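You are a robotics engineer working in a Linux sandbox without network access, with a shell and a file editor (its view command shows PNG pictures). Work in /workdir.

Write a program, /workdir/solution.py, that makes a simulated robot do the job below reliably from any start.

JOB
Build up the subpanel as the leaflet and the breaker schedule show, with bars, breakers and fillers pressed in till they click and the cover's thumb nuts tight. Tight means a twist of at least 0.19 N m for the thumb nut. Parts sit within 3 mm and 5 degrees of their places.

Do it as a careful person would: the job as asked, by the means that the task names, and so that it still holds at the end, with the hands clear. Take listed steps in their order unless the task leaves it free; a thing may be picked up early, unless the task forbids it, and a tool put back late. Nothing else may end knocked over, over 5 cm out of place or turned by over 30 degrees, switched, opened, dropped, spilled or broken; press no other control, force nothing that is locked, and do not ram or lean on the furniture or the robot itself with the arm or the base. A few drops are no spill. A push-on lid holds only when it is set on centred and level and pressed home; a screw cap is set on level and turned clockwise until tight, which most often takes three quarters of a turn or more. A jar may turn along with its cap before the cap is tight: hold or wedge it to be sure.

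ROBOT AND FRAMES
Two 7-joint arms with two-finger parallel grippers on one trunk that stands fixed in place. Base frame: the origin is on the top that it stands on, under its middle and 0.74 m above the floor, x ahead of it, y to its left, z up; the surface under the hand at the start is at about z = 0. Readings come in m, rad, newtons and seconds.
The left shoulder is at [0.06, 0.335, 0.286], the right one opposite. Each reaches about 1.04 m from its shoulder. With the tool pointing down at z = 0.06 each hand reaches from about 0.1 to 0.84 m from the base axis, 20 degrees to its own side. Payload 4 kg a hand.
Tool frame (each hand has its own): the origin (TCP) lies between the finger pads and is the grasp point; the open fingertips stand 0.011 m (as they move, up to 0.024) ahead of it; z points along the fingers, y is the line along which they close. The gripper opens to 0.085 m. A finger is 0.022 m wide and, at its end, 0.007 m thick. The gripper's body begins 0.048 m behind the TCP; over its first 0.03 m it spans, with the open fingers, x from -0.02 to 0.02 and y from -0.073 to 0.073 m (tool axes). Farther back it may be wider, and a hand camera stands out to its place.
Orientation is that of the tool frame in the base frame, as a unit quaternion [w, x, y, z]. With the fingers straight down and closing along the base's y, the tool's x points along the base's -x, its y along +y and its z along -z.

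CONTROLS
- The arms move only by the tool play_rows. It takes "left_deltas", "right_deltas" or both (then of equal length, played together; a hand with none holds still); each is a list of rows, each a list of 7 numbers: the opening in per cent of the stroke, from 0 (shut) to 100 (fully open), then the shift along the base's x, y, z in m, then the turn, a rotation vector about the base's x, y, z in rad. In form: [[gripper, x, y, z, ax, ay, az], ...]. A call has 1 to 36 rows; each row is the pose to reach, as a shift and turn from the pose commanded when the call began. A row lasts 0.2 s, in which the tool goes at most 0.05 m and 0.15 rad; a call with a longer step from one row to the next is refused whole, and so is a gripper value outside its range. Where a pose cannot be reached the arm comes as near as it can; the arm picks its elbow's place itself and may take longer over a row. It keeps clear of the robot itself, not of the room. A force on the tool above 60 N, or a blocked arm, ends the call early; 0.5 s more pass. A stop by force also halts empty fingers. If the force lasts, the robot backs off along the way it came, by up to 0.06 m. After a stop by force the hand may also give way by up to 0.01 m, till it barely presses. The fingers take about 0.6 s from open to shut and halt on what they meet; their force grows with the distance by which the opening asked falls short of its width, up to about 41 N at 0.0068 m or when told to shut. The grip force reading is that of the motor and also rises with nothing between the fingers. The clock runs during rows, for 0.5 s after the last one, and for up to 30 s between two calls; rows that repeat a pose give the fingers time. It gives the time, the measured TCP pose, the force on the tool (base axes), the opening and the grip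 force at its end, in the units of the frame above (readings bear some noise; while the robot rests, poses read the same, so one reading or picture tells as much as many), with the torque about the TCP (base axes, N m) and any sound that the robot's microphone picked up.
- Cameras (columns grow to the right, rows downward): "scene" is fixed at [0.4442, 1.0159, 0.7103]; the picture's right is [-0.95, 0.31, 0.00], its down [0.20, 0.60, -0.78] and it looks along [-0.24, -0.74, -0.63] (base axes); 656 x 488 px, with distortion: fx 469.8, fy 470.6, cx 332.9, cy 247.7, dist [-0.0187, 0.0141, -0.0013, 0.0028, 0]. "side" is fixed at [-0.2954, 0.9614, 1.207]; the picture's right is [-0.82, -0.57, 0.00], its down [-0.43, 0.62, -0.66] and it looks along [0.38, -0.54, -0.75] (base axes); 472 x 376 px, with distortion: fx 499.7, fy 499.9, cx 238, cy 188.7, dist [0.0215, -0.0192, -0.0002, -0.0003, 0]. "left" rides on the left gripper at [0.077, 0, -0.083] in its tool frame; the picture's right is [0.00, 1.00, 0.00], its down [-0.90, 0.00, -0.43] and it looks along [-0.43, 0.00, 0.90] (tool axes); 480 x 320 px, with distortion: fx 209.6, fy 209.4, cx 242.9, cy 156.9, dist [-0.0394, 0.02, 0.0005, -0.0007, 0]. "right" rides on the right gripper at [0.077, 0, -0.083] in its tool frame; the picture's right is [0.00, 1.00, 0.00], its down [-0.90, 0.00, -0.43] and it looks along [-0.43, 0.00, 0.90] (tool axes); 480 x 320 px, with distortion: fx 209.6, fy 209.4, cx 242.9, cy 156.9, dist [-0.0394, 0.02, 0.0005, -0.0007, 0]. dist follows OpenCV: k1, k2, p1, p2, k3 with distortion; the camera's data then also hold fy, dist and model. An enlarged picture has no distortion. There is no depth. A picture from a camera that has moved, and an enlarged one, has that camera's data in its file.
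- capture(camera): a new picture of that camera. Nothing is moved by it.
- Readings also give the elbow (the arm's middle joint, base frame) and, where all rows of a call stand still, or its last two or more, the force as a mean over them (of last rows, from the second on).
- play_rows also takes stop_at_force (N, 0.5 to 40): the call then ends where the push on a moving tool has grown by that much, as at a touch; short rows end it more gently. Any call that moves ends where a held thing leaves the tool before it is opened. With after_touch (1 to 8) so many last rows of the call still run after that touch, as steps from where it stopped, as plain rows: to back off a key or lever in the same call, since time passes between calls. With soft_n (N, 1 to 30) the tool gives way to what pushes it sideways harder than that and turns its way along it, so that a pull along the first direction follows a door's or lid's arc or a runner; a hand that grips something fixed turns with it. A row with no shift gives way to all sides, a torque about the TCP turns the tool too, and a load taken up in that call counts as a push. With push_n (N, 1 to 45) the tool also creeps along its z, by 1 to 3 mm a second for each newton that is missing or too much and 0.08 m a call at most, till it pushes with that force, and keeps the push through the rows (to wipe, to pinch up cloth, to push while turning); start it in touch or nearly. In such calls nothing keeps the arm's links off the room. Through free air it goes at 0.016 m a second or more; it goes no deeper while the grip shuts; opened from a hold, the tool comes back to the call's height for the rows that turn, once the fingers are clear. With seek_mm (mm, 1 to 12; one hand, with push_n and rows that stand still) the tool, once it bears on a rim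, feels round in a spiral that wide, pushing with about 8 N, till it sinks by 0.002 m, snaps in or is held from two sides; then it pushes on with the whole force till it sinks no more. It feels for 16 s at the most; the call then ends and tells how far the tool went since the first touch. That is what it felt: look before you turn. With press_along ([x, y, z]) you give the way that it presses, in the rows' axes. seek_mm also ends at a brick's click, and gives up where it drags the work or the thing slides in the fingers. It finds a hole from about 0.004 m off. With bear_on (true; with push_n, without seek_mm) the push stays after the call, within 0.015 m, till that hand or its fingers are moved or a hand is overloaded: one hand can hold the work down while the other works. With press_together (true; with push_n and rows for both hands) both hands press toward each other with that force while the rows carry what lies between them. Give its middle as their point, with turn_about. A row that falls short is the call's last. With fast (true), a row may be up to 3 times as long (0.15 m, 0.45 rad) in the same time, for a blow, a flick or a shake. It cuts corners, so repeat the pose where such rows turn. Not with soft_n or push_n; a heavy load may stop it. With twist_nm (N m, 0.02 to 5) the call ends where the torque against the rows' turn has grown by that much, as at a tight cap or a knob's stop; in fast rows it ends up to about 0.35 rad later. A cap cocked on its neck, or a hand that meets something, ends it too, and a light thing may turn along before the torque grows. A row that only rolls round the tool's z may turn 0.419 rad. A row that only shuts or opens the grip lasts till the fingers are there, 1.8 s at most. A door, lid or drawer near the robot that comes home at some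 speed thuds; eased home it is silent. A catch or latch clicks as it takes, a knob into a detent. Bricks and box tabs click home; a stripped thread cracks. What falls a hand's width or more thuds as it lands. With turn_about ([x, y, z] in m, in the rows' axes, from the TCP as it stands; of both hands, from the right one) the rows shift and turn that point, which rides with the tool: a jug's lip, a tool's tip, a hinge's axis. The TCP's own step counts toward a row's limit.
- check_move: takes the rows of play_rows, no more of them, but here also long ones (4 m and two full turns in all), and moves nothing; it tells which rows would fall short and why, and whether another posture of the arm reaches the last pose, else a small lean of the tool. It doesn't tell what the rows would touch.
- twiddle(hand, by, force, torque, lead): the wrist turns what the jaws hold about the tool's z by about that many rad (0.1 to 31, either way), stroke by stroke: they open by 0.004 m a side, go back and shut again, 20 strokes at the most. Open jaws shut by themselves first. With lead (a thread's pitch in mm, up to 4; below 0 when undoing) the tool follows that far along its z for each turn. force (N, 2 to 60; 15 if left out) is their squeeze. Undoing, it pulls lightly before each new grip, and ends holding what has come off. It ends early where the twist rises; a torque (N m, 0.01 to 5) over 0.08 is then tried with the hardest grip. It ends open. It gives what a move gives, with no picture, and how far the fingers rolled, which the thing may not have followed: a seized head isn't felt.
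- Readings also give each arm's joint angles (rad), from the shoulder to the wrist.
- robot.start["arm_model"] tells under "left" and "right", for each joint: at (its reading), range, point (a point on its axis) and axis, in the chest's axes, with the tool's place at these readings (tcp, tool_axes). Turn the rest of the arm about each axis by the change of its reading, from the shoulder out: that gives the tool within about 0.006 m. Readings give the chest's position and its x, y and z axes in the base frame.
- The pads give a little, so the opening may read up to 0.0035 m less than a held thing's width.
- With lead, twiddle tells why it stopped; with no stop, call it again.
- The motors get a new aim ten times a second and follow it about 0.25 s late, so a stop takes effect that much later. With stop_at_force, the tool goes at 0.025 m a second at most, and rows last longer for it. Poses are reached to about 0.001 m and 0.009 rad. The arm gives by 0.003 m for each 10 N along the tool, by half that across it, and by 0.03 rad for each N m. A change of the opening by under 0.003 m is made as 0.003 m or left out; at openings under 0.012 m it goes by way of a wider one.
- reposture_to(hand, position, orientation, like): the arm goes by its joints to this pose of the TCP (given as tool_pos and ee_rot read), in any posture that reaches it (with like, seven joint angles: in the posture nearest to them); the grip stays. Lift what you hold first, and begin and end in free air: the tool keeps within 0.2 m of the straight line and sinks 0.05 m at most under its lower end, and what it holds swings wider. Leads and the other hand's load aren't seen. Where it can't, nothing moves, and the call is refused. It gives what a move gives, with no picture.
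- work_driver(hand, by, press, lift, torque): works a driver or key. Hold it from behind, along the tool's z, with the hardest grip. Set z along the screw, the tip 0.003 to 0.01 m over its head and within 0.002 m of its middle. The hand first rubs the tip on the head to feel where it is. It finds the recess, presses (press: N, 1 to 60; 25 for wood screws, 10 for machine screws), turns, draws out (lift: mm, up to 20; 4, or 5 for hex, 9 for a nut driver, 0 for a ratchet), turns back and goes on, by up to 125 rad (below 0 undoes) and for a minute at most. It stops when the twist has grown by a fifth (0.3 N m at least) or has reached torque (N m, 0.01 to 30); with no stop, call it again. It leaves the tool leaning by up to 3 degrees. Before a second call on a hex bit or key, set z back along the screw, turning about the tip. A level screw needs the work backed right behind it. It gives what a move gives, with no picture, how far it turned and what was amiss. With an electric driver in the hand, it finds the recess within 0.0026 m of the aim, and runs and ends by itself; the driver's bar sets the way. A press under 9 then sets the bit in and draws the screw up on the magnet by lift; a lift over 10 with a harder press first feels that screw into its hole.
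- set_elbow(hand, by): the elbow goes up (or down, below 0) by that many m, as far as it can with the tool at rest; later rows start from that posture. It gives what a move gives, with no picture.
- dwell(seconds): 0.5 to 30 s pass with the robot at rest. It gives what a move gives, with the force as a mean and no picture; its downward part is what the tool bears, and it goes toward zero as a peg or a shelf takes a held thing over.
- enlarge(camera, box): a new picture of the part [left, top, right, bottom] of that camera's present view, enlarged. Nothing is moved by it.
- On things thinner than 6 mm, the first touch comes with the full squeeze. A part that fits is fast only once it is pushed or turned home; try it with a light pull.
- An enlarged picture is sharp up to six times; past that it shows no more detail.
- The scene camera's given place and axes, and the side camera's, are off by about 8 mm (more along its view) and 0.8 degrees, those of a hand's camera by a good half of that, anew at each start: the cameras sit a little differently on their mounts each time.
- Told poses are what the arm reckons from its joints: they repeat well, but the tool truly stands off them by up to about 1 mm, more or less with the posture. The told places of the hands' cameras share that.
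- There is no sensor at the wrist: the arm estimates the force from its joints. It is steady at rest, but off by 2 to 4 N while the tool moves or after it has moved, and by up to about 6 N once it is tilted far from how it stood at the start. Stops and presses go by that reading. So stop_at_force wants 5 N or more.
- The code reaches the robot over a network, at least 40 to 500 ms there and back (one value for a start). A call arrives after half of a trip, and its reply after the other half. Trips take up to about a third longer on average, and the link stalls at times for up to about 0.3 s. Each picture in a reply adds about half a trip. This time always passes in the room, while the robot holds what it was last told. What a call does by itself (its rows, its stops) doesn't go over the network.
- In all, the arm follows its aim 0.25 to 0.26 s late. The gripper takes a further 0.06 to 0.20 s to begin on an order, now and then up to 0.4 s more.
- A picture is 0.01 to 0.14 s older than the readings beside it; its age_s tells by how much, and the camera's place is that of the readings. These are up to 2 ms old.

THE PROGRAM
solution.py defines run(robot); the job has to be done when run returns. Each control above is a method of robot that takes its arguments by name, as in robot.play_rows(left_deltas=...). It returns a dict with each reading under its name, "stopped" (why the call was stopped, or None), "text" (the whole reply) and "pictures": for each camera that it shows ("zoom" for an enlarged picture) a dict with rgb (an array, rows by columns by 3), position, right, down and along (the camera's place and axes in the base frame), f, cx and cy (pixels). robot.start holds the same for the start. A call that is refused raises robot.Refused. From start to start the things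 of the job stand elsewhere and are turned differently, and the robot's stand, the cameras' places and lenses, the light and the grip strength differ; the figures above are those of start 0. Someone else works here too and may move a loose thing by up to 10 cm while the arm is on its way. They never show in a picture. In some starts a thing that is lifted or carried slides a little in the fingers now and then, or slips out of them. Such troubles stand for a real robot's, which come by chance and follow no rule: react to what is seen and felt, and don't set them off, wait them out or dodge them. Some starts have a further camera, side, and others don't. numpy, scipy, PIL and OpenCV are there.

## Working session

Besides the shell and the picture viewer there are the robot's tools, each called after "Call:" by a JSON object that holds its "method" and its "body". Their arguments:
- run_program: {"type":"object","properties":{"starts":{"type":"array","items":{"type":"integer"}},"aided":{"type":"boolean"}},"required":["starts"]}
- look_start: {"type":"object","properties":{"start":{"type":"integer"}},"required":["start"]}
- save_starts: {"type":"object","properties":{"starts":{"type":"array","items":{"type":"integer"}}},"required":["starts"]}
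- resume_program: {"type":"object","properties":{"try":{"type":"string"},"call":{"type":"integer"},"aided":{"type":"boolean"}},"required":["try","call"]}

Start 0 reads:
time_s: 0.0
left_tool_pos: [0.4227, 0.1804, 0.2961]
left_ee_rot: [0.0, 0.001, 1.0, 0.001]
left_wrist_force: [0.0, 0.0, 0.0]
left_ft_torque: [0.0, 0.0, 0.0]
left_grip_width: 0.0851
left_gripper_force: 0.0
left_joint angles: [0.002, 0.257, -0.497, 1.632, 0.127, 1.286, 2.621]
left_elbow: [0.1639, 0.3361, 0.6942]
right_tool_pos: [0.4383, -0.1396, 0.2946]
right_ee_rot: [0.0, 0.0, 1.0, 0.0]
right_wrist_force: [0.0, 0.0, 0.0]
right_ft_torque: [0.0, 0.0, 0.0]
right_grip_width: 0.0851
right_gripper_force: 0.0
right_joint angles: [-0.01, 0.367, -0.672, 1.536, 0.232, 1.321, 2.454]
right_elbow: [0.2071, -0.338, 0.6799]
chest position: [0.0001, -0.0001, 0.286]
chest axes: [[1.0, 0.0, 0.0], [0.0, 1.0, 0.0], [0.0, 0.0, 1.0]]
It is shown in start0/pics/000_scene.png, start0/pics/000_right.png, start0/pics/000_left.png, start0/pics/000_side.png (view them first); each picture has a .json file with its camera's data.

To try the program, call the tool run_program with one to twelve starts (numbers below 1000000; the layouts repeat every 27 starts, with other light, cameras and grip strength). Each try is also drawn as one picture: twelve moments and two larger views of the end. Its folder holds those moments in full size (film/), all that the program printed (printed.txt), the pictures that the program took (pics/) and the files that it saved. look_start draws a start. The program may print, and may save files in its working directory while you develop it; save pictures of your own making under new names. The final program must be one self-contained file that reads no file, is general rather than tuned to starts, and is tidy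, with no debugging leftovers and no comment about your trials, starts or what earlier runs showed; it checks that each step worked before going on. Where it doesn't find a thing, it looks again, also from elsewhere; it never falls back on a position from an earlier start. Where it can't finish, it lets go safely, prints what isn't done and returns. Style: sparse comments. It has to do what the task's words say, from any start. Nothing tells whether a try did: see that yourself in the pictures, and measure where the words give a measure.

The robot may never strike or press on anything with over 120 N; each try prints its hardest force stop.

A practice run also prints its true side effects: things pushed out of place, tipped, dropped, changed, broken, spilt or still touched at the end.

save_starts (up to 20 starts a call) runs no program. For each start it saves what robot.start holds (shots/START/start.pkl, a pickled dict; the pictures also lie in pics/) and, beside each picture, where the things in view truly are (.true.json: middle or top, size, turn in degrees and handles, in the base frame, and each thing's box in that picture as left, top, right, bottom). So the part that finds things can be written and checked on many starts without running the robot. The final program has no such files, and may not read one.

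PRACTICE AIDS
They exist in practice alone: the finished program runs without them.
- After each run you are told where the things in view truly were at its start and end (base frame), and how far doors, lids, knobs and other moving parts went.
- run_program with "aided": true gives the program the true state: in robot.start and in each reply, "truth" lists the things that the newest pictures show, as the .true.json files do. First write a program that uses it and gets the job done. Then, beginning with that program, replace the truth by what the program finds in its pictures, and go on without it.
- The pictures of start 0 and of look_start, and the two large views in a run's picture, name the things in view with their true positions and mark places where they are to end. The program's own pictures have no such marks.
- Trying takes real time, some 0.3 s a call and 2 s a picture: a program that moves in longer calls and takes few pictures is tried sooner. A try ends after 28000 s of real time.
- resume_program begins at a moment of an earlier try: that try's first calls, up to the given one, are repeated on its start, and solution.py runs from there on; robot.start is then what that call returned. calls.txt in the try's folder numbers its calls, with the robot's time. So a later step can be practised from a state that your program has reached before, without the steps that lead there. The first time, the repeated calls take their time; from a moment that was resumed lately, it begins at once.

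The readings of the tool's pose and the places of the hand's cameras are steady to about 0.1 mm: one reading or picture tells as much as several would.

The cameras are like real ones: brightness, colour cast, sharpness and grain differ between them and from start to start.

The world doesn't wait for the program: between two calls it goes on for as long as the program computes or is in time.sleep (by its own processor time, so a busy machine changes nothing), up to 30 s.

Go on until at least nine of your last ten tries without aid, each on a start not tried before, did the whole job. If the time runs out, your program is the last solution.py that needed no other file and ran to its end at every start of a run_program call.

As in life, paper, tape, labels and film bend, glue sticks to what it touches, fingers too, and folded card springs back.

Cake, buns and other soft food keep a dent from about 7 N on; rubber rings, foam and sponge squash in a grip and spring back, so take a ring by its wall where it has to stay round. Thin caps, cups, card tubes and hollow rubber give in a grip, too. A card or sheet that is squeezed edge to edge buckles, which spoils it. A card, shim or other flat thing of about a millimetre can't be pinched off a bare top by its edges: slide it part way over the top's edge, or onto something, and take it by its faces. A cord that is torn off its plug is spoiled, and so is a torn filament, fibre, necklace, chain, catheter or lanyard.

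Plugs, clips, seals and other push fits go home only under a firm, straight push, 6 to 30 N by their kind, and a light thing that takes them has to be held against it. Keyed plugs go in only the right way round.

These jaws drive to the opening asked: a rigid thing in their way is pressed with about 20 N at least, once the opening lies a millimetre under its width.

```bash
cd /workdir; ls -laR . | head -60; nproc; free -g; python3 -c "import cv2, scipy, numpy; print(cv2.__version__, scipy.__version__, numpy.__version__)"; python3 --version; pip list 2>/dev/null
```

```text
.:
total 16
drwxr-xr-x  4 agent agent 4096 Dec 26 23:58 .
drwxr-xr-x 22 root  root  4096 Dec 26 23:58 ..
drwxr-xr-x  2 agent agent 4096 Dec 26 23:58 pics
drwxr-xr-x  3 agent agent 4096 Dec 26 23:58 start0

./pics:
total 8
drwxr-xr-x 2 agent agent 4096 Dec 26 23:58 .
drwxr-xr-x 4 agent agent 4096 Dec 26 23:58 ..

./start0:
total 12
drwxr-xr-x 3 agent agent 4096 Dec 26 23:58 .
drwxr-xr-x 4 agent agent 4096 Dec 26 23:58 ..
drwxr-xr-x 2 agent agent 4096 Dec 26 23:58 pics

./start0/pics:
total 1232
drwxr-xr-x 2 agent agent   4096 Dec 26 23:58 .
drwxr-xr-x 3 agent agent   4096 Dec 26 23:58 ..
-rw-r--r-- 1 agent agent    271 Jan  1  1970 000_left.json
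-rw-r--r-- 1 agent agent 234656 Jan  1  1970 000_left.png
-rw-r--r-- 1 agent agent    272 Jan  1  1970 000_right.json
-rw-r--r-- 1 agent agent 230583 Jan  1  1970 000_right.png
-rw-r--r-- 1 agent agent    277 Jan  1  1970 000_scene.json
-rw-r--r-- 1 agent agent 463969 Jan  1  1970 000_scene.png
-rw-r--r-- 1 agent agent    279 Jan  1  1970 000_side.json
-rw-r--r-- 1 agent agent 296867 Jan  1  1970 000_side.png
2
               total        used        free      shared  buff/cache   available
Mem:               3           0           3           0           0           3
Swap:              0           0           0
4.12.0 1.16.1 2.3.5
Python 3.13.15
```

View /workdir/start0/pics/000_scene.png

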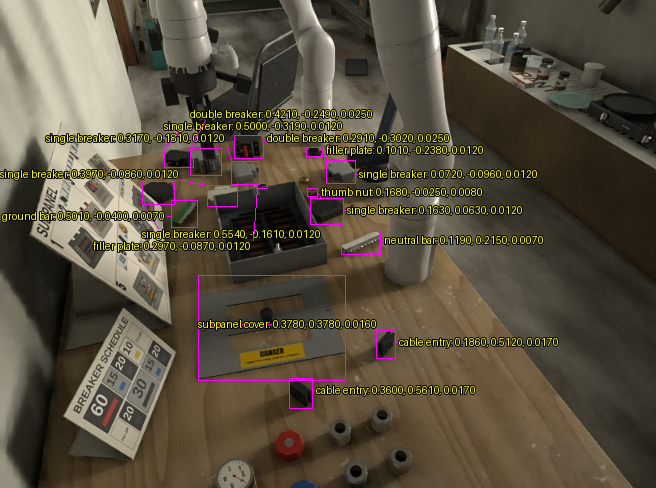

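View /workdir/start0/pics/000_right.png

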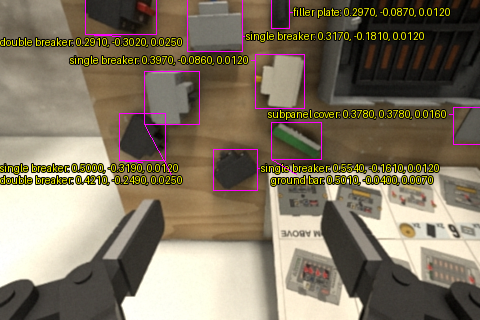

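View /workdir/start0/pics/000_left.png

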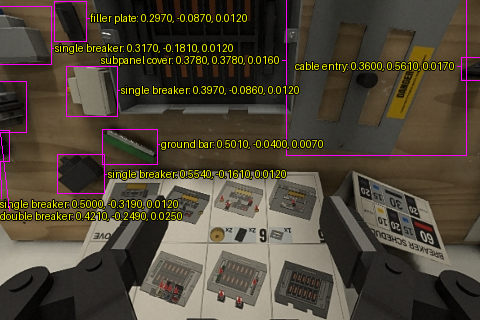

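View /workdir/start0/pics/000_side.png

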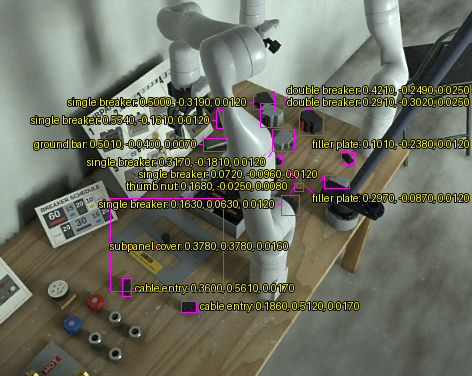

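Call:
{"method": "save_starts", "body": {"starts": [0,1,2,3,4,5,6,7,8,9,10,11,12,13]}}

```text
shots/0: start.pkl, pics/000_scene.true.json, pics/000_right.true.json, pics/000_left.true.json, pics/000_side.true.json
shots/1: start.pkl, pics/000_scene.true.json, pics/000_right.true.json, pics/000_left.true.json, pics/000_side.true.json
shots/2: start.pkl, pics/000_scene.true.json, pics/000_right.true.json, pics/000_left.true.json, pics/000_side.true.json
shots/3: start.pkl, pics/000_scene.true.json, pics/000_right.true.json, pics/000_left.true.json, pics/000_side.true.json
shots/4: start.pkl, pics/000_scene.true.json, pics/000_right.true.json, pics/000_left.true.json, pics/000_side.true.json
shots/5: start.pkl, pics/000_scene.true.json, pics/000_right.true.json, pics/000_left.true.json, pics/000_side.true.json
shots/6: start.pkl, pics/000_scene.true.json, pics/000_right.true.json, pics/000_left.true.json, pics/000_side.true.json
shots/7: start.pkl, pics/000_scene.true.json, pics/000_right.true.json, pics/000_left.true.json, pics/000_side.true.json
shots/8: start.pkl, pics/000_scene.true.json, pics/000_right.true.json, pics/000_left.true.json, pics/000_side.true.json
shots/9: start.pkl, pics/000_scene.true.json, pics/000_right.true.json, pics/000_left.true.json, pics/000_side.true.json
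shots/10: start.pkl, pics/000_scene.true.json, pics/000_right.true.json, pics/000_left.true.json, pics/000_side.true.json
shots/11: start.pkl, pics/000_scene.true.json, pics/000_right.true.json, pics/000_left.true.json, pics/000_side.true.json
shots/12: start.pkl, pics/000_scene.true.json, pics/000_right.true.json, pics/000_left.true.json, pics/000_side.true.json
shots/13: start.pkl, pics/000_scene.true.json, pics/000_right.true.json, pics/000_left.true.json, pics/000_side.true.json
```

```bash
cd /workdir; cat start0/pics/*.json; ls -R shots | head -40
```

```text
{"position": [0.3451, 0.1803, 0.3794], "right": [0.0002, 1.0, 0.0019], "down": [0.9027, -0.001, 0.4301], "along": [0.4301, 0.0016, -0.9027], "f": 209.6, "cx": 242.9, "cy": 156.9, "fy": 209.4, "dist": [-0.0394, 0.02, 0.0005, -0.0007, 0], "model": "radial", "age_s": 0.037}{"position": [0.3617, -0.1388, 0.377], "right": [-0.0005, 1.0, 0.0007], "down": [0.9027, 0.0001, 0.4303], "along": [0.4303, 0.0009, -0.9027], "f": 209.6, "cx": 242.9, "cy": 156.9, "fy": 209.4, "dist": [-0.0394, 0.02, 0.0005, -0.0007, 0], "model": "radial", "age_s": 0.042}{"position": [0.4442, 1.0159, 0.7103], "right": [-0.9499, 0.3126, 0.0], "down": [0.1975, 0.6001, -0.7751], "along": [-0.2423, -0.7363, -0.6318], "f": 469.8, "cx": 332.9, "cy": 247.7, "fy": 470.6, "dist": [-0.0187, 0.0141, -0.0013, 0.0028, 0], "model": "radial", "age_s": 0.087}{"position": [-0.2954, 0.9614, 1.207], "right": [-0.8198, -0.5727, 0.0], "down": [-0.4297, 0.6151, -0.6611], "along": [0.3786, -0.5419, -0.7503], "f": 499.7, "cx": 238.0, "cy": 188.7, "fy": 499.9, "dist": [0.0215, -0.0192, -0.0002, -0.0003, 0], "model": "radial", "age_s": 0.101}shots:
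0
1
10
11
12
13
2
3
4
5
6
7
8
9

shots/0:
pics
start.pkl

shots/0/pics:
000_left.json
000_left.png
000_left.true.json
000_right.json
000_right.png
000_right.true.json
000_scene.json
000_scene.png
000_scene.true.json
000_side.json
000_side.png
000_side.true.json

shots/1:
pics
start.pkl

shots/1/pics:
000_left.json
```

```bash
cd /workdir; cat shots/0/pics/000_scene.true.json; echo; python3 -c "
import pickle
d=pickle.load(open('shots/0/start.pkl','rb'))
for k,v in d.items():
    if k=='pictures':
        for c,p in v.items(): print(c,{a:(b.shape if hasattr(b,'shape') and a=='rgb' else b) for a,b in p.items()})
    else: print(k,repr(v))
"
```

```text
{"time_s": 0.0, "things": [{"name": "cable entry", "centre": [0.186, 0.512, 0.017], "size": [0.038, 0.013, 0.034], "yaw": 34.0, "tilt": 0, "foot_top_z": [0.0, 0.034], "box": [376, 330, 395, 358]}, {"name": "cable entry", "centre": [0.36, 0.561, 0.017], "size": [0.038, 0.013, 0.034], "yaw": -59.0, "tilt": 0, "foot_top_z": [0.0, 0.034], "box": [289, 378, 312, 408]}, {"name": "subpanel cover", "centre": [0.378, 0.378, 0.016], "size": [0.265, 0.21, 0.031], "yaw": 174.0, "tilt": 0, "foot_top_z": [0.0, 0.031], "box": [198, 275, 345, 380]}, {"name": "double breaker", "centre": [0.291, -0.302, 0.025], "size": [0.05, 0.076, 0.071], "yaw": -112.0, "tilt": 90, "foot_top_z": [0.0, 0.05], "box": [234, 135, 263, 158]}, {"name": "single breaker", "centre": [0.317, -0.181, 0.012], "size": [0.025, 0.076, 0.071], "yaw": 3.0, "tilt": 90, "foot_top_z": [0.0, 0.025], "box": [231, 161, 259, 184]}, {"name": "single breaker", "centre": [0.163, 0.063, 0.012], "size": [0.025, 0.076, 0.071], "yaw": 106.0, "tilt": 90, "foot_top_z": [0.0, 0.025], "box": [310, 198, 343, 224]}, {"name": "single breaker", "centre": [0.397, -0.086, 0.012], "size": [0.025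, 0.076, 0.071], "yaw": 85.0, "tilt": 90, "foot_top_z": [0.0, 0.025], "box": [207, 185, 237, 206]}, {"name": "single breaker", "centre": [0.5, -0.319, 0.012], "size": [0.025, 0.076, 0.071], "yaw": -124.0, "tilt": 90, "foot_top_z": [0.0, 0.025], "box": [164, 149, 193, 167]}, {"name": "double breaker", "centre": [0.421, -0.249, 0.025], "size": [0.05, 0.076, 0.071], "yaw": -90.0, "tilt": 90, "foot_top_z": [0.0, 0.05], "box": [190, 148, 221, 175]}, {"name": "single breaker", "centre": [0.072, -0.096, 0.012], "size": [0.025, 0.076, 0.071], "yaw": -169.0, "tilt": 90, "foot_top_z": [0.0, 0.025], "box": [326, 160, 355, 183]}, {"name": "single breaker", "centre": [0.554, -0.161, 0.012], "size": [0.025, 0.076, 0.071], "yaw": 35.0, "tilt": 90, "foot_top_z": [0.0, 0.025], "box": [142, 181, 174, 204]}, {"name": "neutral bar", "centre": [0.119, 0.215, 0.007], "size": [0.014, 0.1, 0.024], "yaw": 105.0, "tilt": 90, "foot_top_z": [0.0, 0.014], "box": [341, 231, 380, 254]}, {"name": "ground bar", "centre": [0.501, -0.04, 0.007], "size": [0.014, 0.1, 0.024], "yaw": 150.0, "tilt": 90, "foot_top_z": [0.0, 0.014], "box": [171, 200, 197, 227]}, {"name": "filler plate", "centre": [0.101, -0.238, 0.012], "size": [0.025, 0.048, 0.023], "yaw": 63.0, "tilt": 0, "foot_top_z": [0.0, 0.023], "box": [306, 147, 322, 156]}, {"name": "thumb nut", "centre": [0.168, -0.025, 0.008], "size": [0.026, 0.026, 0.015], "yaw": -75.0, "tilt": 0, "foot_top_z": [0.0, 0.015], "box": [307, 188, 317, 196]}, {"name": "filler plate", "centre": [0.297, -0.087, 0.012], "size": [0.025, 0.048, 0.023], "yaw": 96.0, "tilt": 0, "foot_top_z": [0.0, 0.023], "box": [257, 183, 267, 188]}]}
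stopped None
text 'time_s: 0.0\nleft_tool_pos: [0.4227, 0.1804, 0.2961]\nleft_ee_rot: [0.0, 0.001, 1.0, 0.001]\nleft_wrist_force: [0.0, 0.0, 0.0]\nleft_ft_torque: [0.0, 0.0, 0.0]\nleft_grip_width: 0.0851\nleft_gripper_force: 0.0\nleft_joint angles: [0.002, 0.257, -0.497, 1.632, 0.127, 1.286, 2.621]\nleft_elbow: [0.1639, 0.3361, 0.6942]\nright_tool_pos: [0.4383, -0.1396, 0.2946]\nright_ee_rot: [0.0, 0.0, 1.0, 0.0]\nright_wrist_force: [0.0, 0.0, 0.0]\nright_ft_torque: [0.0, 0.0, 0.0]\nright_grip_width: 0.0851\nright_gripper_force: 0.0\nright_joint angles: [-0.01, 0.367, -0.672, 1.536, 0.232, 1.321, 2.454]\nright_elbow: [0.2071, -0.338, 0.6799]\nchest position: [0.0001, -0.0001, 0.286]\nchest axes: [[1.0, 0.0, 0.0], [0.0, 1.0, 0.0], [0.0, 0.0, 1.0]]'
time_s 0.0
left_tool_pos [0.4227, 0.1804, 0.2961]
left_ee_rot [0.0, 0.001, 1.0, 0.001]
left_wrist_force [0.0, 0.0, 0.0]
left_ft_torque [0.0, 0.0, 0.0]
left_grip_width 0.0851
left_gripper_force 0.0
left_joint angles [0.002, 0.257, -0.497, 1.632, 0.127, 1.286, 2.621]
left_elbow [0.1639, 0.3361, 0.6942]
right_tool_pos [0.4383, -0.1396, 0.2946]
right_ee_rot [0.0, 0.0, 1.0, 0.0]
right_wrist_force [0.0, 0.0, 0.0]
right_ft_torque [0.0, 0.0, 0.0]
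right_grip_width 0.0851
right_gripper_force 0.0
right_joint angles [-0.01, 0.367, -0.672, 1.536, 0.232, 1.321, 2.454]
right_elbow [0.2071, -0.338, 0.6799]
chest position [0.0001, -0.0001, 0.286]
chest axes [[1.0, 0.0, 0.0], [0.0, 1.0, 0.0], [0.0, 0.0, 1.0]]
scene {'position': array([0.4442, 1.0159, 0.7103]), 'right': array([-0.9499,  0.3126,  0.    ]), 'down': array([ 0.1975,  0.6001, -0.7751]), 'along': array([-0.2423, -0.7363, -0.6318]), 'f': 469.8, 'cx': 332.9, 'cy': 247.7, 'fy': 470.6, 'dist': array([-0.0187,  0.0141, -0.0013,  0.0028,  0.    ]), 'model': 'radial', 'age_s': 0.087, 'rgb': (488, 656, 3)}
right {'position': array([ 0.3617, -0.1388,  0.377 ]), 'right': array([-5.e-04,  1.e+00,  7.e-04]), 'down': array([9.027e-01, 1.000e-04, 4.303e-01]), 'along': array([ 4.303e-01,  9.000e-04, -9.027e-01]), 'f': 209.6, 'cx': 242.9, 'cy': 156.9, 'fy': 209.4, 'dist': array([-0.0394,  0.02  ,  0.0005, -0.0007,  0.    ]), 'model': 'radial', 'age_s': 0.042, 'rgb': (320, 480, 3)}
left {'position': array([0.3451, 0.1803, 0.3794]), 'right': array([2.0e-04, 1.0e+00, 1.9e-03]), 'down': array([ 0.9027, -0.001 ,  0.4301]), 'along': array([ 0.4301,  0.0016, -0.9027]), 'f': 209.6, 'cx': 242.9, 'cy': 156.9, 'fy': 209.4, 'dist': array([-0.0394,  0.02  ,  0.0005, -0.0007,  0.    ]), 'model': 'radial', 'age_s': 0.037, 'rgb': (320, 480, 3)}
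side {'position': array([-0.2954,  0.9614,  1.207 ]), 'right': array([-0.8198, -0.5727,  0.    ]), 'down': array([-0.4297,  0.6151, -0.6611]), 'along': array([ 0.3786, -0.5419, -0.7503]), 'f': 499.7, 'cx': 238.0, 'cy': 188.7, 'fy': 499.9, 'dist': array([ 0.0215, -0.0192, -0.0002, -0.0003,  0.    ]), 'model': 'radial', 'age_s': 0.101, 'rgb': (376, 472, 3)}
arm_model {'left': {'at': [0.0014, 0.25726, -0.49707, 1.63136, 0.12776, 1.28578, 2.62183], 'range': [[-3.05433, 3.05433], [-2.19911, 2.19911], [-3.05433, 3.05433], [0.03491, 2.53073], [-3.05433, 3.05433], [-2.04204, 2.04204], [-3.05433, 3.05433]], 'point': [[0.06, 0.33, -0.1283], [0.06, 0.3354, 0.0], [0.1135, 0.3417, 0.2035], [0.1641, 0.336, 0.4077], [0.3347, 0.231, 0.3497], [0.4228, 0.1803, 0.3199], [0.4227, 0.1803, 0.1524]], 'axis': [[0.0, 0.0, -1.0], [0.0013, 1.0, 0.0], [0.2545, -0.0003, 0.9671], [0.4623, 0.8784, -0.1213], [0.8325, -0.477, -0.2819], [0.4974, 0.8675, 0.0009], [-0.0001, 0.0011, -1.0]], 'slides': [False, False, False, False, False, False, False], 'tcp': [0.4227, 0.1805, 0.0104], 'tool_axes': [[-1.0, 0.0009, 0.0001], [0.0009, 1.0, 0.0011], [-0.0001, 0.0011, -1.0]]}, 'right': {'at': [-0.0096, 0.36582, -0.67248, 1.53537, 0.2323, 1.32156, 2.45341], 'range': [[-3.05433, 3.05433], [-2.19911, 2.19911], [-3.05433, 3.05433], [0.03491, 2.53073], [-3.05433, 3.05433], [-2.04204, 2.04204], [-3.05433, 3.05433]], 'point': [[0.06, -0.33, -0.1283], [0.0599, -0.3354, 0.0], [0.1351, -0.3425, 0.1965], [0.2068, -0.3382, 0.3944], [0.3591, -0.2049, 0.3444], [0.4383, -0.1396, 0.3183], [0.4383, -0.1395, 0.1508]], 'axis': [[0.0, 0.0, 1.0], [0.0096, 1.0, 0.0], [-0.3577, 0.0034, -0.9338], [-0.5741, 0.7879, 0.2228], [-0.7487, -0.6153, 0.2466], [-0.635, 0.7725, -0.0003], [-0.0003, 0.0002, 1.0]], 'slides': [False, False, False, False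, False, False, False], 'tcp': [0.4383, -0.1395, 0.0088], 'tool_axes': [[-1.0, 0.0002, -0.0003], [0.0002, 1.0, -0.0002], [0.0003, -0.0002, -1.0]]}}
```

Call:
{"method": "save_starts", "body": {"starts": [14,15,16,17,18,19,20,21,22,23,24,25,26,27,28]}}

```text
shots/14: start.pkl, pics/000_scene.true.json, pics/000_right.true.json, pics/000_left.true.json, pics/000_side.true.json
shots/15: start.pkl, pics/000_scene.true.json, pics/000_right.true.json, pics/000_left.true.json, pics/000_side.true.json
shots/16: start.pkl, pics/000_scene.true.json, pics/000_right.true.json, pics/000_left.true.json, pics/000_side.true.json
shots/17: start.pkl, pics/000_scene.true.json, pics/000_right.true.json, pics/000_left.true.json, pics/000_side.true.json
shots/18: start.pkl, pics/000_scene.true.json, pics/000_right.true.json, pics/000_left.true.json, pics/000_side.true.json
shots/19: start.pkl, pics/000_scene.true.json, pics/000_right.true.json, pics/000_left.true.json, pics/000_side.true.json
shots/20: start.pkl, pics/000_scene.true.json, pics/000_right.true.json, pics/000_left.true.json, pics/000_side.true.json
shots/21: start.pkl, pics/000_scene.true.json, pics/000_right.true.json, pics/000_left.true.json, pics/000_side.true.json
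shots/22: start.pkl, pics/000_scene.true.json, pics/000_right.true.json, pics/000_left.true.json, pics/000_side.true.json
shots/23: start.pkl, pics/000_scene.true.json, pics/000_right.true.json, pics/000_left.true.json, pics/000_side.true.json
shots/24: start.pkl, pics/000_scene.true.json, pics/000_right.true.json, pics/000_left.true.json, pics/000_side.true.json
shots/25: start.pkl, pics/000_scene.true.json, pics/000_right.true.json, pics/000_left.true.json, pics/000_side.true.json
shots/26: start.pkl, pics/000_scene.true.json, pics/000_right.true.json, pics/000_left.true.json, pics/000_side.true.json
shots/27: start.pkl, pics/000_scene.true.json, pics/000_right.true.json, pics/000_left.true.json, pics/000_side.true.json
shots/28: start.pkl, pics/000_scene.true.json, pics/000_right.true.json, pics/000_left.true.json, pics/000_side.true.json
```

```bash
cd /workdir; mkdir -p tools v; cat > tools/mont.py <<'E'
import sys, cv2, numpy as np
def mont(files, cols, out, scale=1.0, labels=True):
    ims=[cv2.imread(f) if isinstance(f,str) else f for f in files]
    ims=[cv2.resize(i,None,fx=scale,fy=scale,interpolation=cv2.INTER_CUBIC if scale>1 else cv2.INTER_AREA) if scale!=1 else i for i in ims]
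    h=max(i.shape[0] for i in ims); w=max(i.shape[1] for i in ims)
    rows=(len(ims)+cols-1)//cols
    M=np.zeros((rows*h,cols*w,3),np.uint8)
    for k,i in enumerate(ims):
        r,c=divmod(k,cols); M[r*h:r*h+i.shape[0],c*w:c*w+i.shape[1]]=i
        if labels and isinstance(files[k],str): cv2.putText(M,files[k][-28:],(c*w+2,r*h+12),0,0.4,(0,255,255),1)
    cv2.imwrite(out,M)
if __name__=='__main__':
    mont(sys.argv[4:],int(sys.argv[2]),sys.argv[1],float(sys.argv[3]))
E
python3 tools/mont.py v/a.png 3 1 shots/{0,1,2,3,4,5}/pics/000_scene.png
python3 - <<'E'
import json,glob,collections
for s in range(29):
    T={}
    for f in glob.glob(f'/workdir/shots/{s}/pics/*.true.json'):
        for t in json.load(open(f))['things']:
            T[(t['name'],tuple(t['centre']))]=t
    c=collections.Counter(k[0] for k in T)
    print(s,len(glob.glob(f'/workdir/shots/{s}/pics/*.true.json')),dict(sorted(c.items())))
E
```

```text
0 4 {'cable entry': 2, 'double breaker': 2, 'filler plate': 2, 'ground bar': 1, 'neutral bar': 1, 'single breaker': 6, 'subpanel cover': 1, 'thumb nut': 1}
1 4 {'cable entry': 2, 'double breaker': 2, 'filler plate': 2, 'ground bar': 1, 'neutral bar': 1, 'single breaker': 6, 'subpanel cover': 1, 'thumb nut': 1}
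2 4 {'cable entry': 2, 'double breaker': 2, 'filler plate': 2, 'ground bar': 1, 'neutral bar': 1, 'single breaker': 6, 'subpanel cover': 1, 'thumb nut': 1}
3 4 {'cable entry': 2, 'double breaker': 2, 'filler plate': 2, 'ground bar': 1, 'neutral bar': 1, 'single breaker': 6, 'subpanel cover': 1, 'thumb nut': 1}
4 4 {'cable entry': 2, 'double breaker': 2, 'filler plate': 2, 'ground bar': 1, 'neutral bar': 1, 'single breaker': 6, 'subpanel cover': 1, 'thumb nut': 1}
5 4 {'cable entry': 2, 'double breaker': 2, 'filler plate': 2, 'ground bar': 1, 'neutral bar': 1, 'single breaker': 6, 'subpanel cover': 1, 'thumb nut': 1}
6 4 {'cable entry': 2, 'double breaker': 2, 'filler plate': 2, 'ground bar': 1, 'neutral bar': 1, 'single breaker': 6, 'subpanel cover': 1, 'thumb nut': 1}
7 4 {'cable entry': 2, 'double breaker': 2, 'filler plate': 2, 'ground bar': 1, 'neutral bar': 1, 'single breaker': 6, 'subpanel cover': 1, 'thumb nut': 1}
8 4 {'cable entry': 2, 'double breaker': 2, 'filler plate': 2, 'ground bar': 1, 'neutral bar': 1, 'single breaker': 6, 'subpanel cover': 1, 'thumb nut': 1}
9 4 {'cable entry': 2, 'double breaker': 2, 'filler plate': 2, 'ground bar': 1, 'neutral bar': 1, 'single breaker': 6, 'subpanel cover': 1, 'thumb nut': 1}
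10 4 {'cable entry': 2, 'double breaker': 2, 'filler plate': 2, 'ground bar': 1, 'neutral bar': 1, 'single breaker': 6, 'subpanel cover': 1, 'thumb nut': 1}
11 4 {'cable entry': 2, 'double breaker': 2, 'filler plate': 2, 'ground bar': 1, 'neutral bar': 1, 'single breaker': 6, 'subpanel cover': 1, 'thumb nut': 1}
12 4 {'cable entry': 2, 'double breaker': 2, 'filler plate': 2, 'ground bar': 1, 'neutral bar': 1, 'single breaker': 6, 'subpanel cover': 1, 'thumb nut': 1}
13 4 {'cable entry': 2, 'double breaker': 2, 'filler plate': 2, 'ground bar': 1, 'neutral bar': 1, 'single breaker': 6, 'subpanel cover': 1, 'thumb nut': 1}
14 4 {'cable entry': 2, 'double breaker': 2, 'filler plate': 2, 'ground bar': 1, 'neutral bar': 1, 'single breaker': 6, 'subpanel cover': 1, 'thumb nut': 1}
15 4 {'cable entry': 2, 'double breaker': 2, 'filler plate': 2, 'ground bar': 1, 'neutral bar': 1, 'single breaker': 6, 'subpanel cover': 1, 'thumb nut': 1}
16 4 {'cable entry': 2, 'double breaker': 2, 'filler plate': 2, 'ground bar': 1, 'neutral bar': 1, 'single breaker': 6, 'subpanel cover': 1, 'thumb nut': 1}
17 4 {'cable entry': 2, 'double breaker': 2, 'filler plate': 2, 'ground bar': 1, 'neutral bar': 1, 'single breaker': 6, 'subpanel cover': 1, 'thumb nut': 1}
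18 4 {'cable entry': 2, 'double breaker': 2, 'filler plate': 2, 'ground bar': 1, 'neutral bar': 1, 'single breaker': 6, 'subpanel cover': 1, 'thumb nut': 1}
19 4 {'cable entry': 2, 'double breaker': 2, 'filler plate': 2, 'ground bar': 1, 'neutral bar': 1, 'single breaker': 6, 'subpanel cover': 1, 'thumb nut': 1}
20 4 {'cable entry': 2, 'double breaker': 2, 'filler plate': 2, 'ground bar': 1, 'neutral bar': 1, 'single breaker': 6, 'subpanel cover': 1, 'thumb nut': 1}
21 4 {'cable entry': 2, 'double breaker': 2, 'filler plate': 2, 'ground bar': 1, 'neutral bar': 1, 'single breaker': 6, 'subpanel cover': 1, 'thumb nut': 1}
22 4 {'cable entry': 2, 'double breaker': 2, 'filler plate': 2, 'ground bar': 1, 'neutral bar': 1, 'single breaker': 6, 'subpanel cover': 1, 'thumb nut': 1}
23 4 {'cable entry': 2, 'double breaker': 2, 'filler plate': 2, 'ground bar': 1, 'neutral bar': 1, 'single breaker': 6, 'subpanel cover': 1, 'thumb nut': 1}
24 4 {'cable entry': 2, 'double breaker': 2, 'filler plate': 2, 'ground bar': 1, 'neutral bar': 1, 'single breaker': 6, 'subpanel cover': 1, 'thumb nut': 1}
25 4 {'cable entry': 2, 'double breaker': 2, 'filler plate': 2, 'ground bar': 1, 'neutral bar': 1, 'single breaker': 6, 'subpanel cover': 1, 'thumb nut': 1}
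26 4 {'cable entry': 2, 'double breaker': 2, 'filler plate': 2, 'ground bar': 1, 'neutral bar': 1, 'single breaker': 6, 'subpanel cover': 1, 'thumb nut': 1}
27 4 {'cable entry': 2, 'double breaker': 2, 'filler plate': 2, 'ground bar': 1, 'neutral bar': 1, 'single breaker': 6, 'subpanel cover': 1, 'thumb nut': 1}
28 4 {'cable entry': 2, 'double breaker': 2, 'filler plate': 2, 'ground bar': 1, 'neutral bar': 1, 'single breaker': 6, 'subpanel cover': 1, 'thumb nut': 1}
```

View /workdir/v/a.png

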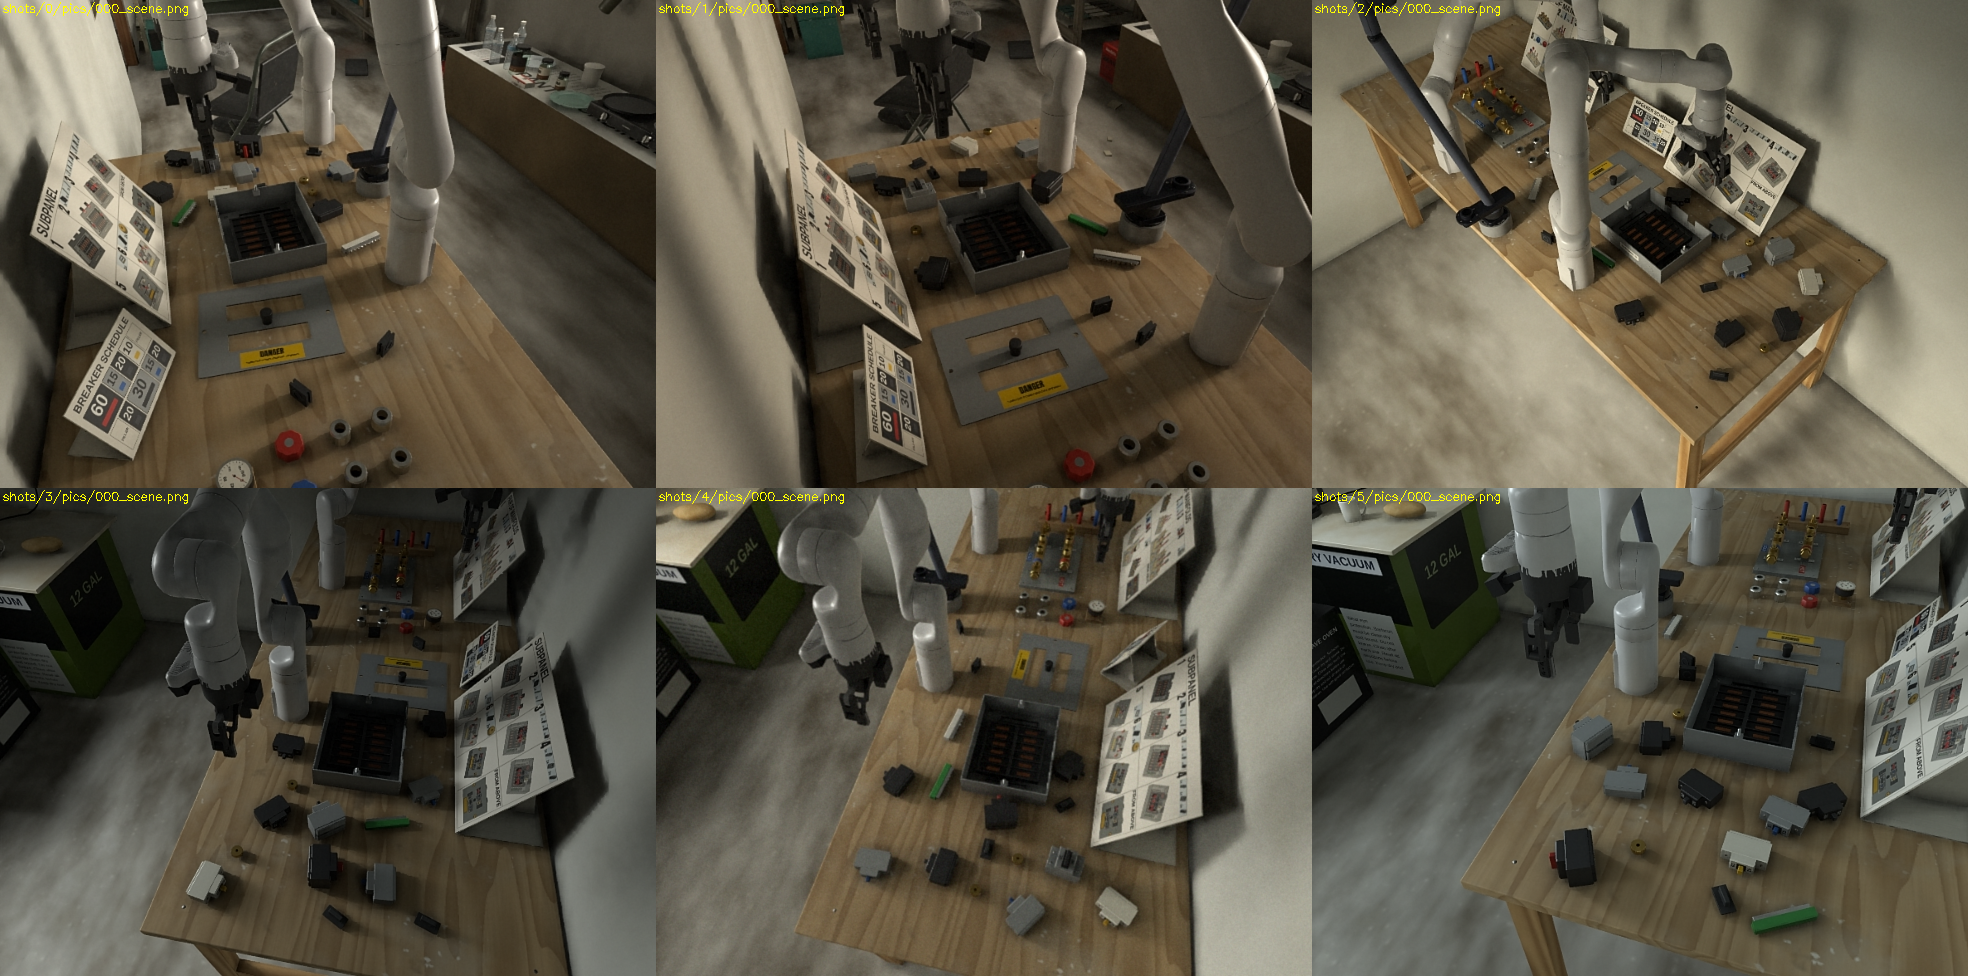

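```bash
cd /workdir; python3 tools/mont.py v/a.png 4 0.75 shots/{6,7,8,9,10,11,12,13,14,15,16,17}/pics/000_scene.png;  python3 tools/mont.py v/b.png 4 0.75 shots/{18,19,20,21,22,23,24,25,26,27,28}/pics/000_scene.png
python3 - <<'E'
import json,glob,collections,pickle
for s in range(29):
    T={}
    for f in glob.glob(f'/workdir/shots/{s}/pics/*.true.json'):
        for t in json.load(open(f))['things']:
            T[(t['name'],tuple(t['centre']))]=t
    d=pickle.load(open(f'/workdir/shots/{s}/start.pkl','rb'))
    print('==',s,d['left_tool_pos'],d['right_tool_pos'],d['chest position'],d['arm_model']['left']['point'][1], d['pictures']['left']['f'],d['pictures']['left']['rgb'].shape,d['pictures']['scene']['position'])
    if s<4:
      for k in sorted(T): t=T[k]; print('   ',t['name'],t['centre'],t['yaw'],t['tilt'],t['foot_top_z'])
E
```

```text
== 0 [0.4227, 0.1804, 0.2961] [0.4383, -0.1396, 0.2946] [0.0001, -0.0001, 0.286] [0.06, 0.3354, 0.0] 209.6 (320, 480, 3) [0.4442 1.0159 0.7103]
    cable entry [0.186, 0.512, 0.017] 34.0 0 [0.0, 0.034]
    cable entry [0.36, 0.561, 0.017] -59.0 0 [0.0, 0.034]
    double breaker [0.291, -0.302, 0.025] -112.0 90 [0.0, 0.05]
    double breaker [0.421, -0.249, 0.025] -90.0 90 [0.0, 0.05]
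    filler plate [0.101, -0.238, 0.012] 63.0 0 [0.0, 0.023]
    filler plate [0.297, -0.087, 0.012] 96.0 0 [0.0, 0.023]
    ground bar [0.501, -0.04, 0.007] 150.0 90 [0.0, 0.014]
    neutral bar [0.119, 0.215, 0.007] 105.0 90 [0.0, 0.014]
    single breaker [0.072, -0.096, 0.012] -169.0 90 [0.0, 0.025]
    single breaker [0.163, 0.063, 0.012] 106.0 90 [0.0, 0.025]
    single breaker [0.317, -0.181, 0.012] 3.0 90 [0.0, 0.025]
    single breaker [0.397, -0.086, 0.012] 85.0 90 [0.0, 0.025]
    single breaker [0.5, -0.319, 0.012] -124.0 90 [0.0, 0.025]
    single breaker [0.554, -0.161, 0.012] 35.0 90 [0.0, 0.025]
    subpanel cover [0.378, 0.378, 0.016] 174.0 0 [0.0, 0.031]
    thumb nut [0.168, -0.025, 0.008] -75.0 0 [0.0, 0.015]
== 1 [0.4588, -0.0174, 0.363] [0.4787, -0.4926, 0.3296] [0.0001, -0.0001, 0.286] [0.0628, 0.3346, 0.0] 209.6 (320, 480, 3) [0.6195 0.6993 0.7258]
    cable entry [0.172, 0.271, 0.017] 20.0 0 [0.0, 0.034]
    cable entry [0.214, 0.184, 0.017] -180.0 0 [0.0, 0.034]
    double breaker [0.144, -0.221, 0.025] 124.0 90 [0.0, 0.05]
    double breaker [0.452, -0.291, 0.036] -90.0 0 [0.0, 0.071]
    filler plate [0.385, -0.41, 0.012] 3.0 0 [0.0, 0.023]
    filler plate [0.412, -0.474, 0.012] -72.0 0 [0.0, 0.023]
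    ground bar [0.105, -0.06, 0.007] -149.0 90 [0.0, 0.014]
    neutral bar [0.106, 0.067, 0.007] 54.0 90 [0.0, 0.014]
    single breaker [0.094, -0.436, 0.012] 99.0 90 [0.0, 0.025]
    single breaker [0.254, -0.511, 0.012] 25.0 90 [0.0, 0.025]
    single breaker [0.292, -0.347, 0.012] 70.0 90 [0.0, 0.025]
    single breaker [0.496, -0.033, 0.012] 151.0 90 [0.0, 0.025]
    single breaker [0.514, -0.383, 0.012] -126.0 90 [0.0, 0.025]
    single breaker [0.566, -0.488, 0.012] 89.0 90 [0.0, 0.025]
    subpanel cover [0.406, 0.214, 0.016] 178.0 0 [0.0, 0.031]
    thumb nut [0.489, -0.186, 0.008] -28.0 0 [0.0, 0.015]
== 2 [0.3693, -0.0709, 0.3529] [0.3438, -0.5277, 0.3676] [-0.0, 0.0, 0.2859] [0.0641, 0.3334, 0.0] 209.6 (320, 480, 3) [-0.5721 -1.2984  1.5041]
    cable entry [0.079, -0.161, 0.017] -77.0 0 [0.0, 0.034]
    cable entry [0.283, 0.05, 0.017] -165.0 0 [0.0, 0.034]
    double breaker [0.365, -0.858, 0.025] 150.0 90 [0.0, 0.05]
    double breaker [0.543, -0.668, 0.025] -109.0 90 [0.0, 0.05]
    filler plate [0.118, -0.83, 0.012] -145.0 0 [0.0, 0.023]
    filler plate [0.306, -0.617, 0.012] -118.0 0 [0.0, 0.023]
    ground bar [0.155, -0.324, 0.007] 6.0 90 [0.0, 0.014]
    neutral bar [0.178, 0.038, 0.007] 125.0 90 [0.0, 0.014]
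    single breaker [0.077, -0.536, 0.012] 66.0 90 [0.0, 0.025]
    single breaker [0.231, -0.753, 0.012] -96.0 90 [0.0, 0.025]
    single breaker [0.415, -0.632, 0.012] 68.0 90 [0.0, 0.025]
    single breaker [0.484, -0.495, 0.012] -1.0 90 [0.0, 0.025]
    single breaker [0.488, -0.309, 0.012] 41.0 90 [0.0, 0.025]
    single breaker [0.533, -0.809, 0.012] 139.0 90 [0.0, 0.025]
    subpanel cover [0.386, -0.112, 0.016] -180.0 0 [0.0, 0.031]
    thumb nut [0.514, -0.588, 0.008] 132.0 0 [0.0, 0.015]
== 3 [0.4592, -0.0222, 0.3748] [0.0619, -0.676, 0.3106] [0.0001, 0.0, 0.2859] [0.0638, 0.3338, 0.0] 209.6 (320, 480, 3) [ 0.3117 -1.1462  0.907 ]
    cable entry [0.249, 0.039, 0.017] 7.0 0 [0.0, 0.034]
    cable entry [0.394, 0.007, 0.017] -35.0 0 [0.0, 0.034]
    double breaker [0.213, -0.662, 0.025] -54.0 90 [0.0, 0.05]
    double breaker [0.236, -0.775, 0.025] -171.0 90 [0.0, 0.05]
    filler plate [0.272, -0.867, 0.012] -118.0 0 [0.0, 0.023]
    filler plate [0.452, -0.849, 0.012] 71.0 0 [0.0, 0.023]
    ground bar [0.353, -0.641, 0.007] 105.0 90 [0.0, 0.014]
    neutral bar [0.039, -0.138, 0.007] 11.0 90 [0.0, 0.014]
    single breaker [0.006, -0.848, 0.012] 171.0 90 [0.0, 0.025]
    single breaker [0.081, -0.472, 0.012] 87.0 90 [0.0, 0.025]
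    single breaker [0.097, -0.668, 0.012] 136.0 90 [0.0, 0.025]
    single breaker [0.349, -0.787, 0.012] 5.0 90 [0.0, 0.025]
    single breaker [0.44, -0.548, 0.012] 122.0 90 [0.0, 0.025]
    single breaker [0.446, -0.325, 0.012] 5.0 90 [0.0, 0.025]
    subpanel cover [0.353, -0.16, 0.016] -180.0 0 [0.0, 0.031]
    thumb nut [0.038, -0.769, 0.008] -37.0 0 [0.0, 0.015]
== 4 [0.4534, -0.0793, 0.3236] [0.062, -0.6751, 0.3409] [0.0002, 0.0, 0.2858] [0.0636, 0.334, 0.0] 209.6 (320, 480, 3) [ 0.3922 -1.1531  1.0238]
== 5 [0.5434, -0.0091, 0.2853] [0.0623, -0.677, 0.3132] [-0.0001, -0.0002, 0.2858] [0.0627, 0.3347, 0.0] 209.6 (320, 480, 3) [ 0.3993 -1.2874  0.7852]
== 6 [0.4556, -0.0637, 0.3787] [0.062, -0.6756, 0.316] [0.0, 0.0, 0.2858] [0.0639, 0.3337, 0.0] 209.6 (320, 480, 3) [ 0.5903 -1.3649  0.696 ]
== 7 [0.4317, 0.1584, 0.3149] [0.4813, -0.2525, 0.3436] [-0.0001, -0.0001, 0.286] [0.0598, 0.3354, 0.0] 209.6 (320, 480, 3) [0.5462 0.9217 0.7506]
== 8 [0.4533, -0.076, 0.3521] [0.2087, -0.782, 0.284] [0.0, 0.0001, 0.2858] [0.064, 0.3335, 0.0] 209.6 (320, 480, 3) [ 0.6415 -0.9264  0.8902]
== 9 [0.4526, -0.0818, 0.2765] [0.3737, -0.5033, 0.3527] [-0.0, 0.0, 0.286] [0.0636, 0.334, 0.0] 209.6 (320, 480, 3) [-0.204   0.2341  0.9551]
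== 10 [0.5358, -0.0895, 0.274] [0.487, -0.5312, 0.3101] [-0.0001, 0.0, 0.2858] [0.0636, 0.334, 0.0] 209.6 (320, 480, 3) [-0.5738 -1.289   1.1113]
== 11 [0.456, -0.0592, 0.3788] [0.0622, -0.6765, 0.366] [-0.0001, -0.0, 0.2858] [0.0634, 0.3342, 0.0] 209.6 (320, 480, 3) [-0.2934 -1.9266  1.2267]
== 12 [0.4591, -0.0362, 0.3789] [0.1674, -0.6629, 0.3213] [-0.0001, 0.0002, 0.2857] [0.0638, 0.3338, 0.0] 209.6 (320, 480, 3) [-0.0196 -1.2672  0.718 ]
== 13 [0.4412, 0.13, 0.269] [0.4184, -0.1898, 0.3735] [-0.0, -0.0001, 0.2857] [0.0602, 0.3354, 0.0] 209.6 (320, 480, 3) [ 0.2189 -0.7938  0.7874]
== 14 [0.4358, 0.1475, 0.2983] [0.409, -0.2106, 0.3744] [-0.0, 0.0001, 0.2858] [0.0596, 0.3354, 0.0] 209.6 (320, 480, 3) [ 0.3132 -0.8514  0.7071]
== 15 [0.4543, -0.0711, 0.3783] [0.3787, -0.4572, 0.3081] [0.0002, -0.0, 0.2859] [0.0639, 0.3337, 0.0] 209.6 (320, 480, 3) [ 0.2631 -1.1918  0.7536]
== 16 [0.5372, -0.0806, 0.2878] [0.0619, -0.6771, 0.3181] [0.0001, -0.0003, 0.2858] [0.0632, 0.3343, 0.0] 209.6 (320, 480, 3) [-0.2031 -1.299   0.771 ]
== 17 [0.454, -0.0717, 0.3786] [0.4353, -0.4511, 0.2694] [-0.0001, 0.0, 0.2858] [0.0639, 0.3337, 0.0] 209.6 (320, 480, 3) [-0.8287  0.8583  1.2337]
== 18 [0.455, -0.0668, 0.3782] [0.064, -0.8015, 0.2887] [0.0001, 0.0001, 0.2858] [0.0639, 0.3337, 0.0] 209.6 (320, 480, 3) [0.0065 0.0855 1.0068]
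== 19 [0.5394, -0.0667, 0.2959] [0.0649, -0.8014, 0.2751] [-0.0, 0.0, 0.2855] [0.0631, 0.3344, 0.0] 209.6 (320, 480, 3) [-0.2071 -1.5656  1.0462]
== 20 [0.4588, -0.0247, 0.3784] [0.3883, -0.4925, 0.3201] [0.0001, -0.0, 0.2857] [0.0636, 0.334, 0.0] 209.6 (320, 480, 3) [ 0.2735 -1.6006  1.41  ]
== 21 [0.5423, -0.0232, 0.2946] [0.0624, -0.6774, 0.3764] [-0.0, 0.0001, 0.2858] [0.0629, 0.3345, 0.0] 209.6 (320, 480, 3) [-0.2525 -1.4534  1.2248]
== 22 [0.543, -0.0267, 0.3028] [0.0685, -0.8052, 0.2863] [-0.0001, 0.0001, 0.2858] [0.0629, 0.3345, 0.0] 209.6 (320, 480, 3) [ 0.3565 -1.172   0.9544]
== 23 [0.4586, -0.0262, 0.3613] [0.44, -0.4104, 0.3657] [-0.0003, 0.0001, 0.2857] [0.0637, 0.3339, 0.0] 209.6 (320, 480, 3) [0.4279 0.774  0.8031]
== 24 [0.5411, 0.0489, 0.3223] [0.3929, -0.3754, 0.3105] [0.0, -0.0, 0.2858] [0.0619, 0.335, 0.0] 209.6 (320, 480, 3) [0.5309 0.8065 0.9429]
== 25 [0.3678, 0.0774, 0.331] [0.4527, -0.3006, 0.3294] [-0.0, -0.0002, 0.2857] [0.0623, 0.3348, 0.0] 209.6 (320, 480, 3) [0.6186 0.8461 0.7957]
== 26 [0.4596, 0.0117, 0.3782] [0.4066, -0.361, 0.2885] [0.0001, 0.0, 0.2856] [0.0624, 0.3348, 0.0] 209.6 (320, 480, 3) [0.4663 1.314  0.8839]
== 27 [0.4814, 0.252, 0.3439] [0.4311, -0.1602, 0.2937] [0.0002, 0.0001, 0.2858] [0.0576, 0.3348, 0.0] 209.6 (320, 480, 3) [0.4709 1.0038 0.719 ]
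== 28 [0.4558, -0.0624, 0.3787] [0.398, -0.4839, 0.3691] [-0.0001, -0.0, 0.2858] [0.0639, 0.3337, 0.0] 209.6 (320, 480, 3) [-0.0947 -0.0193  0.7968]
```

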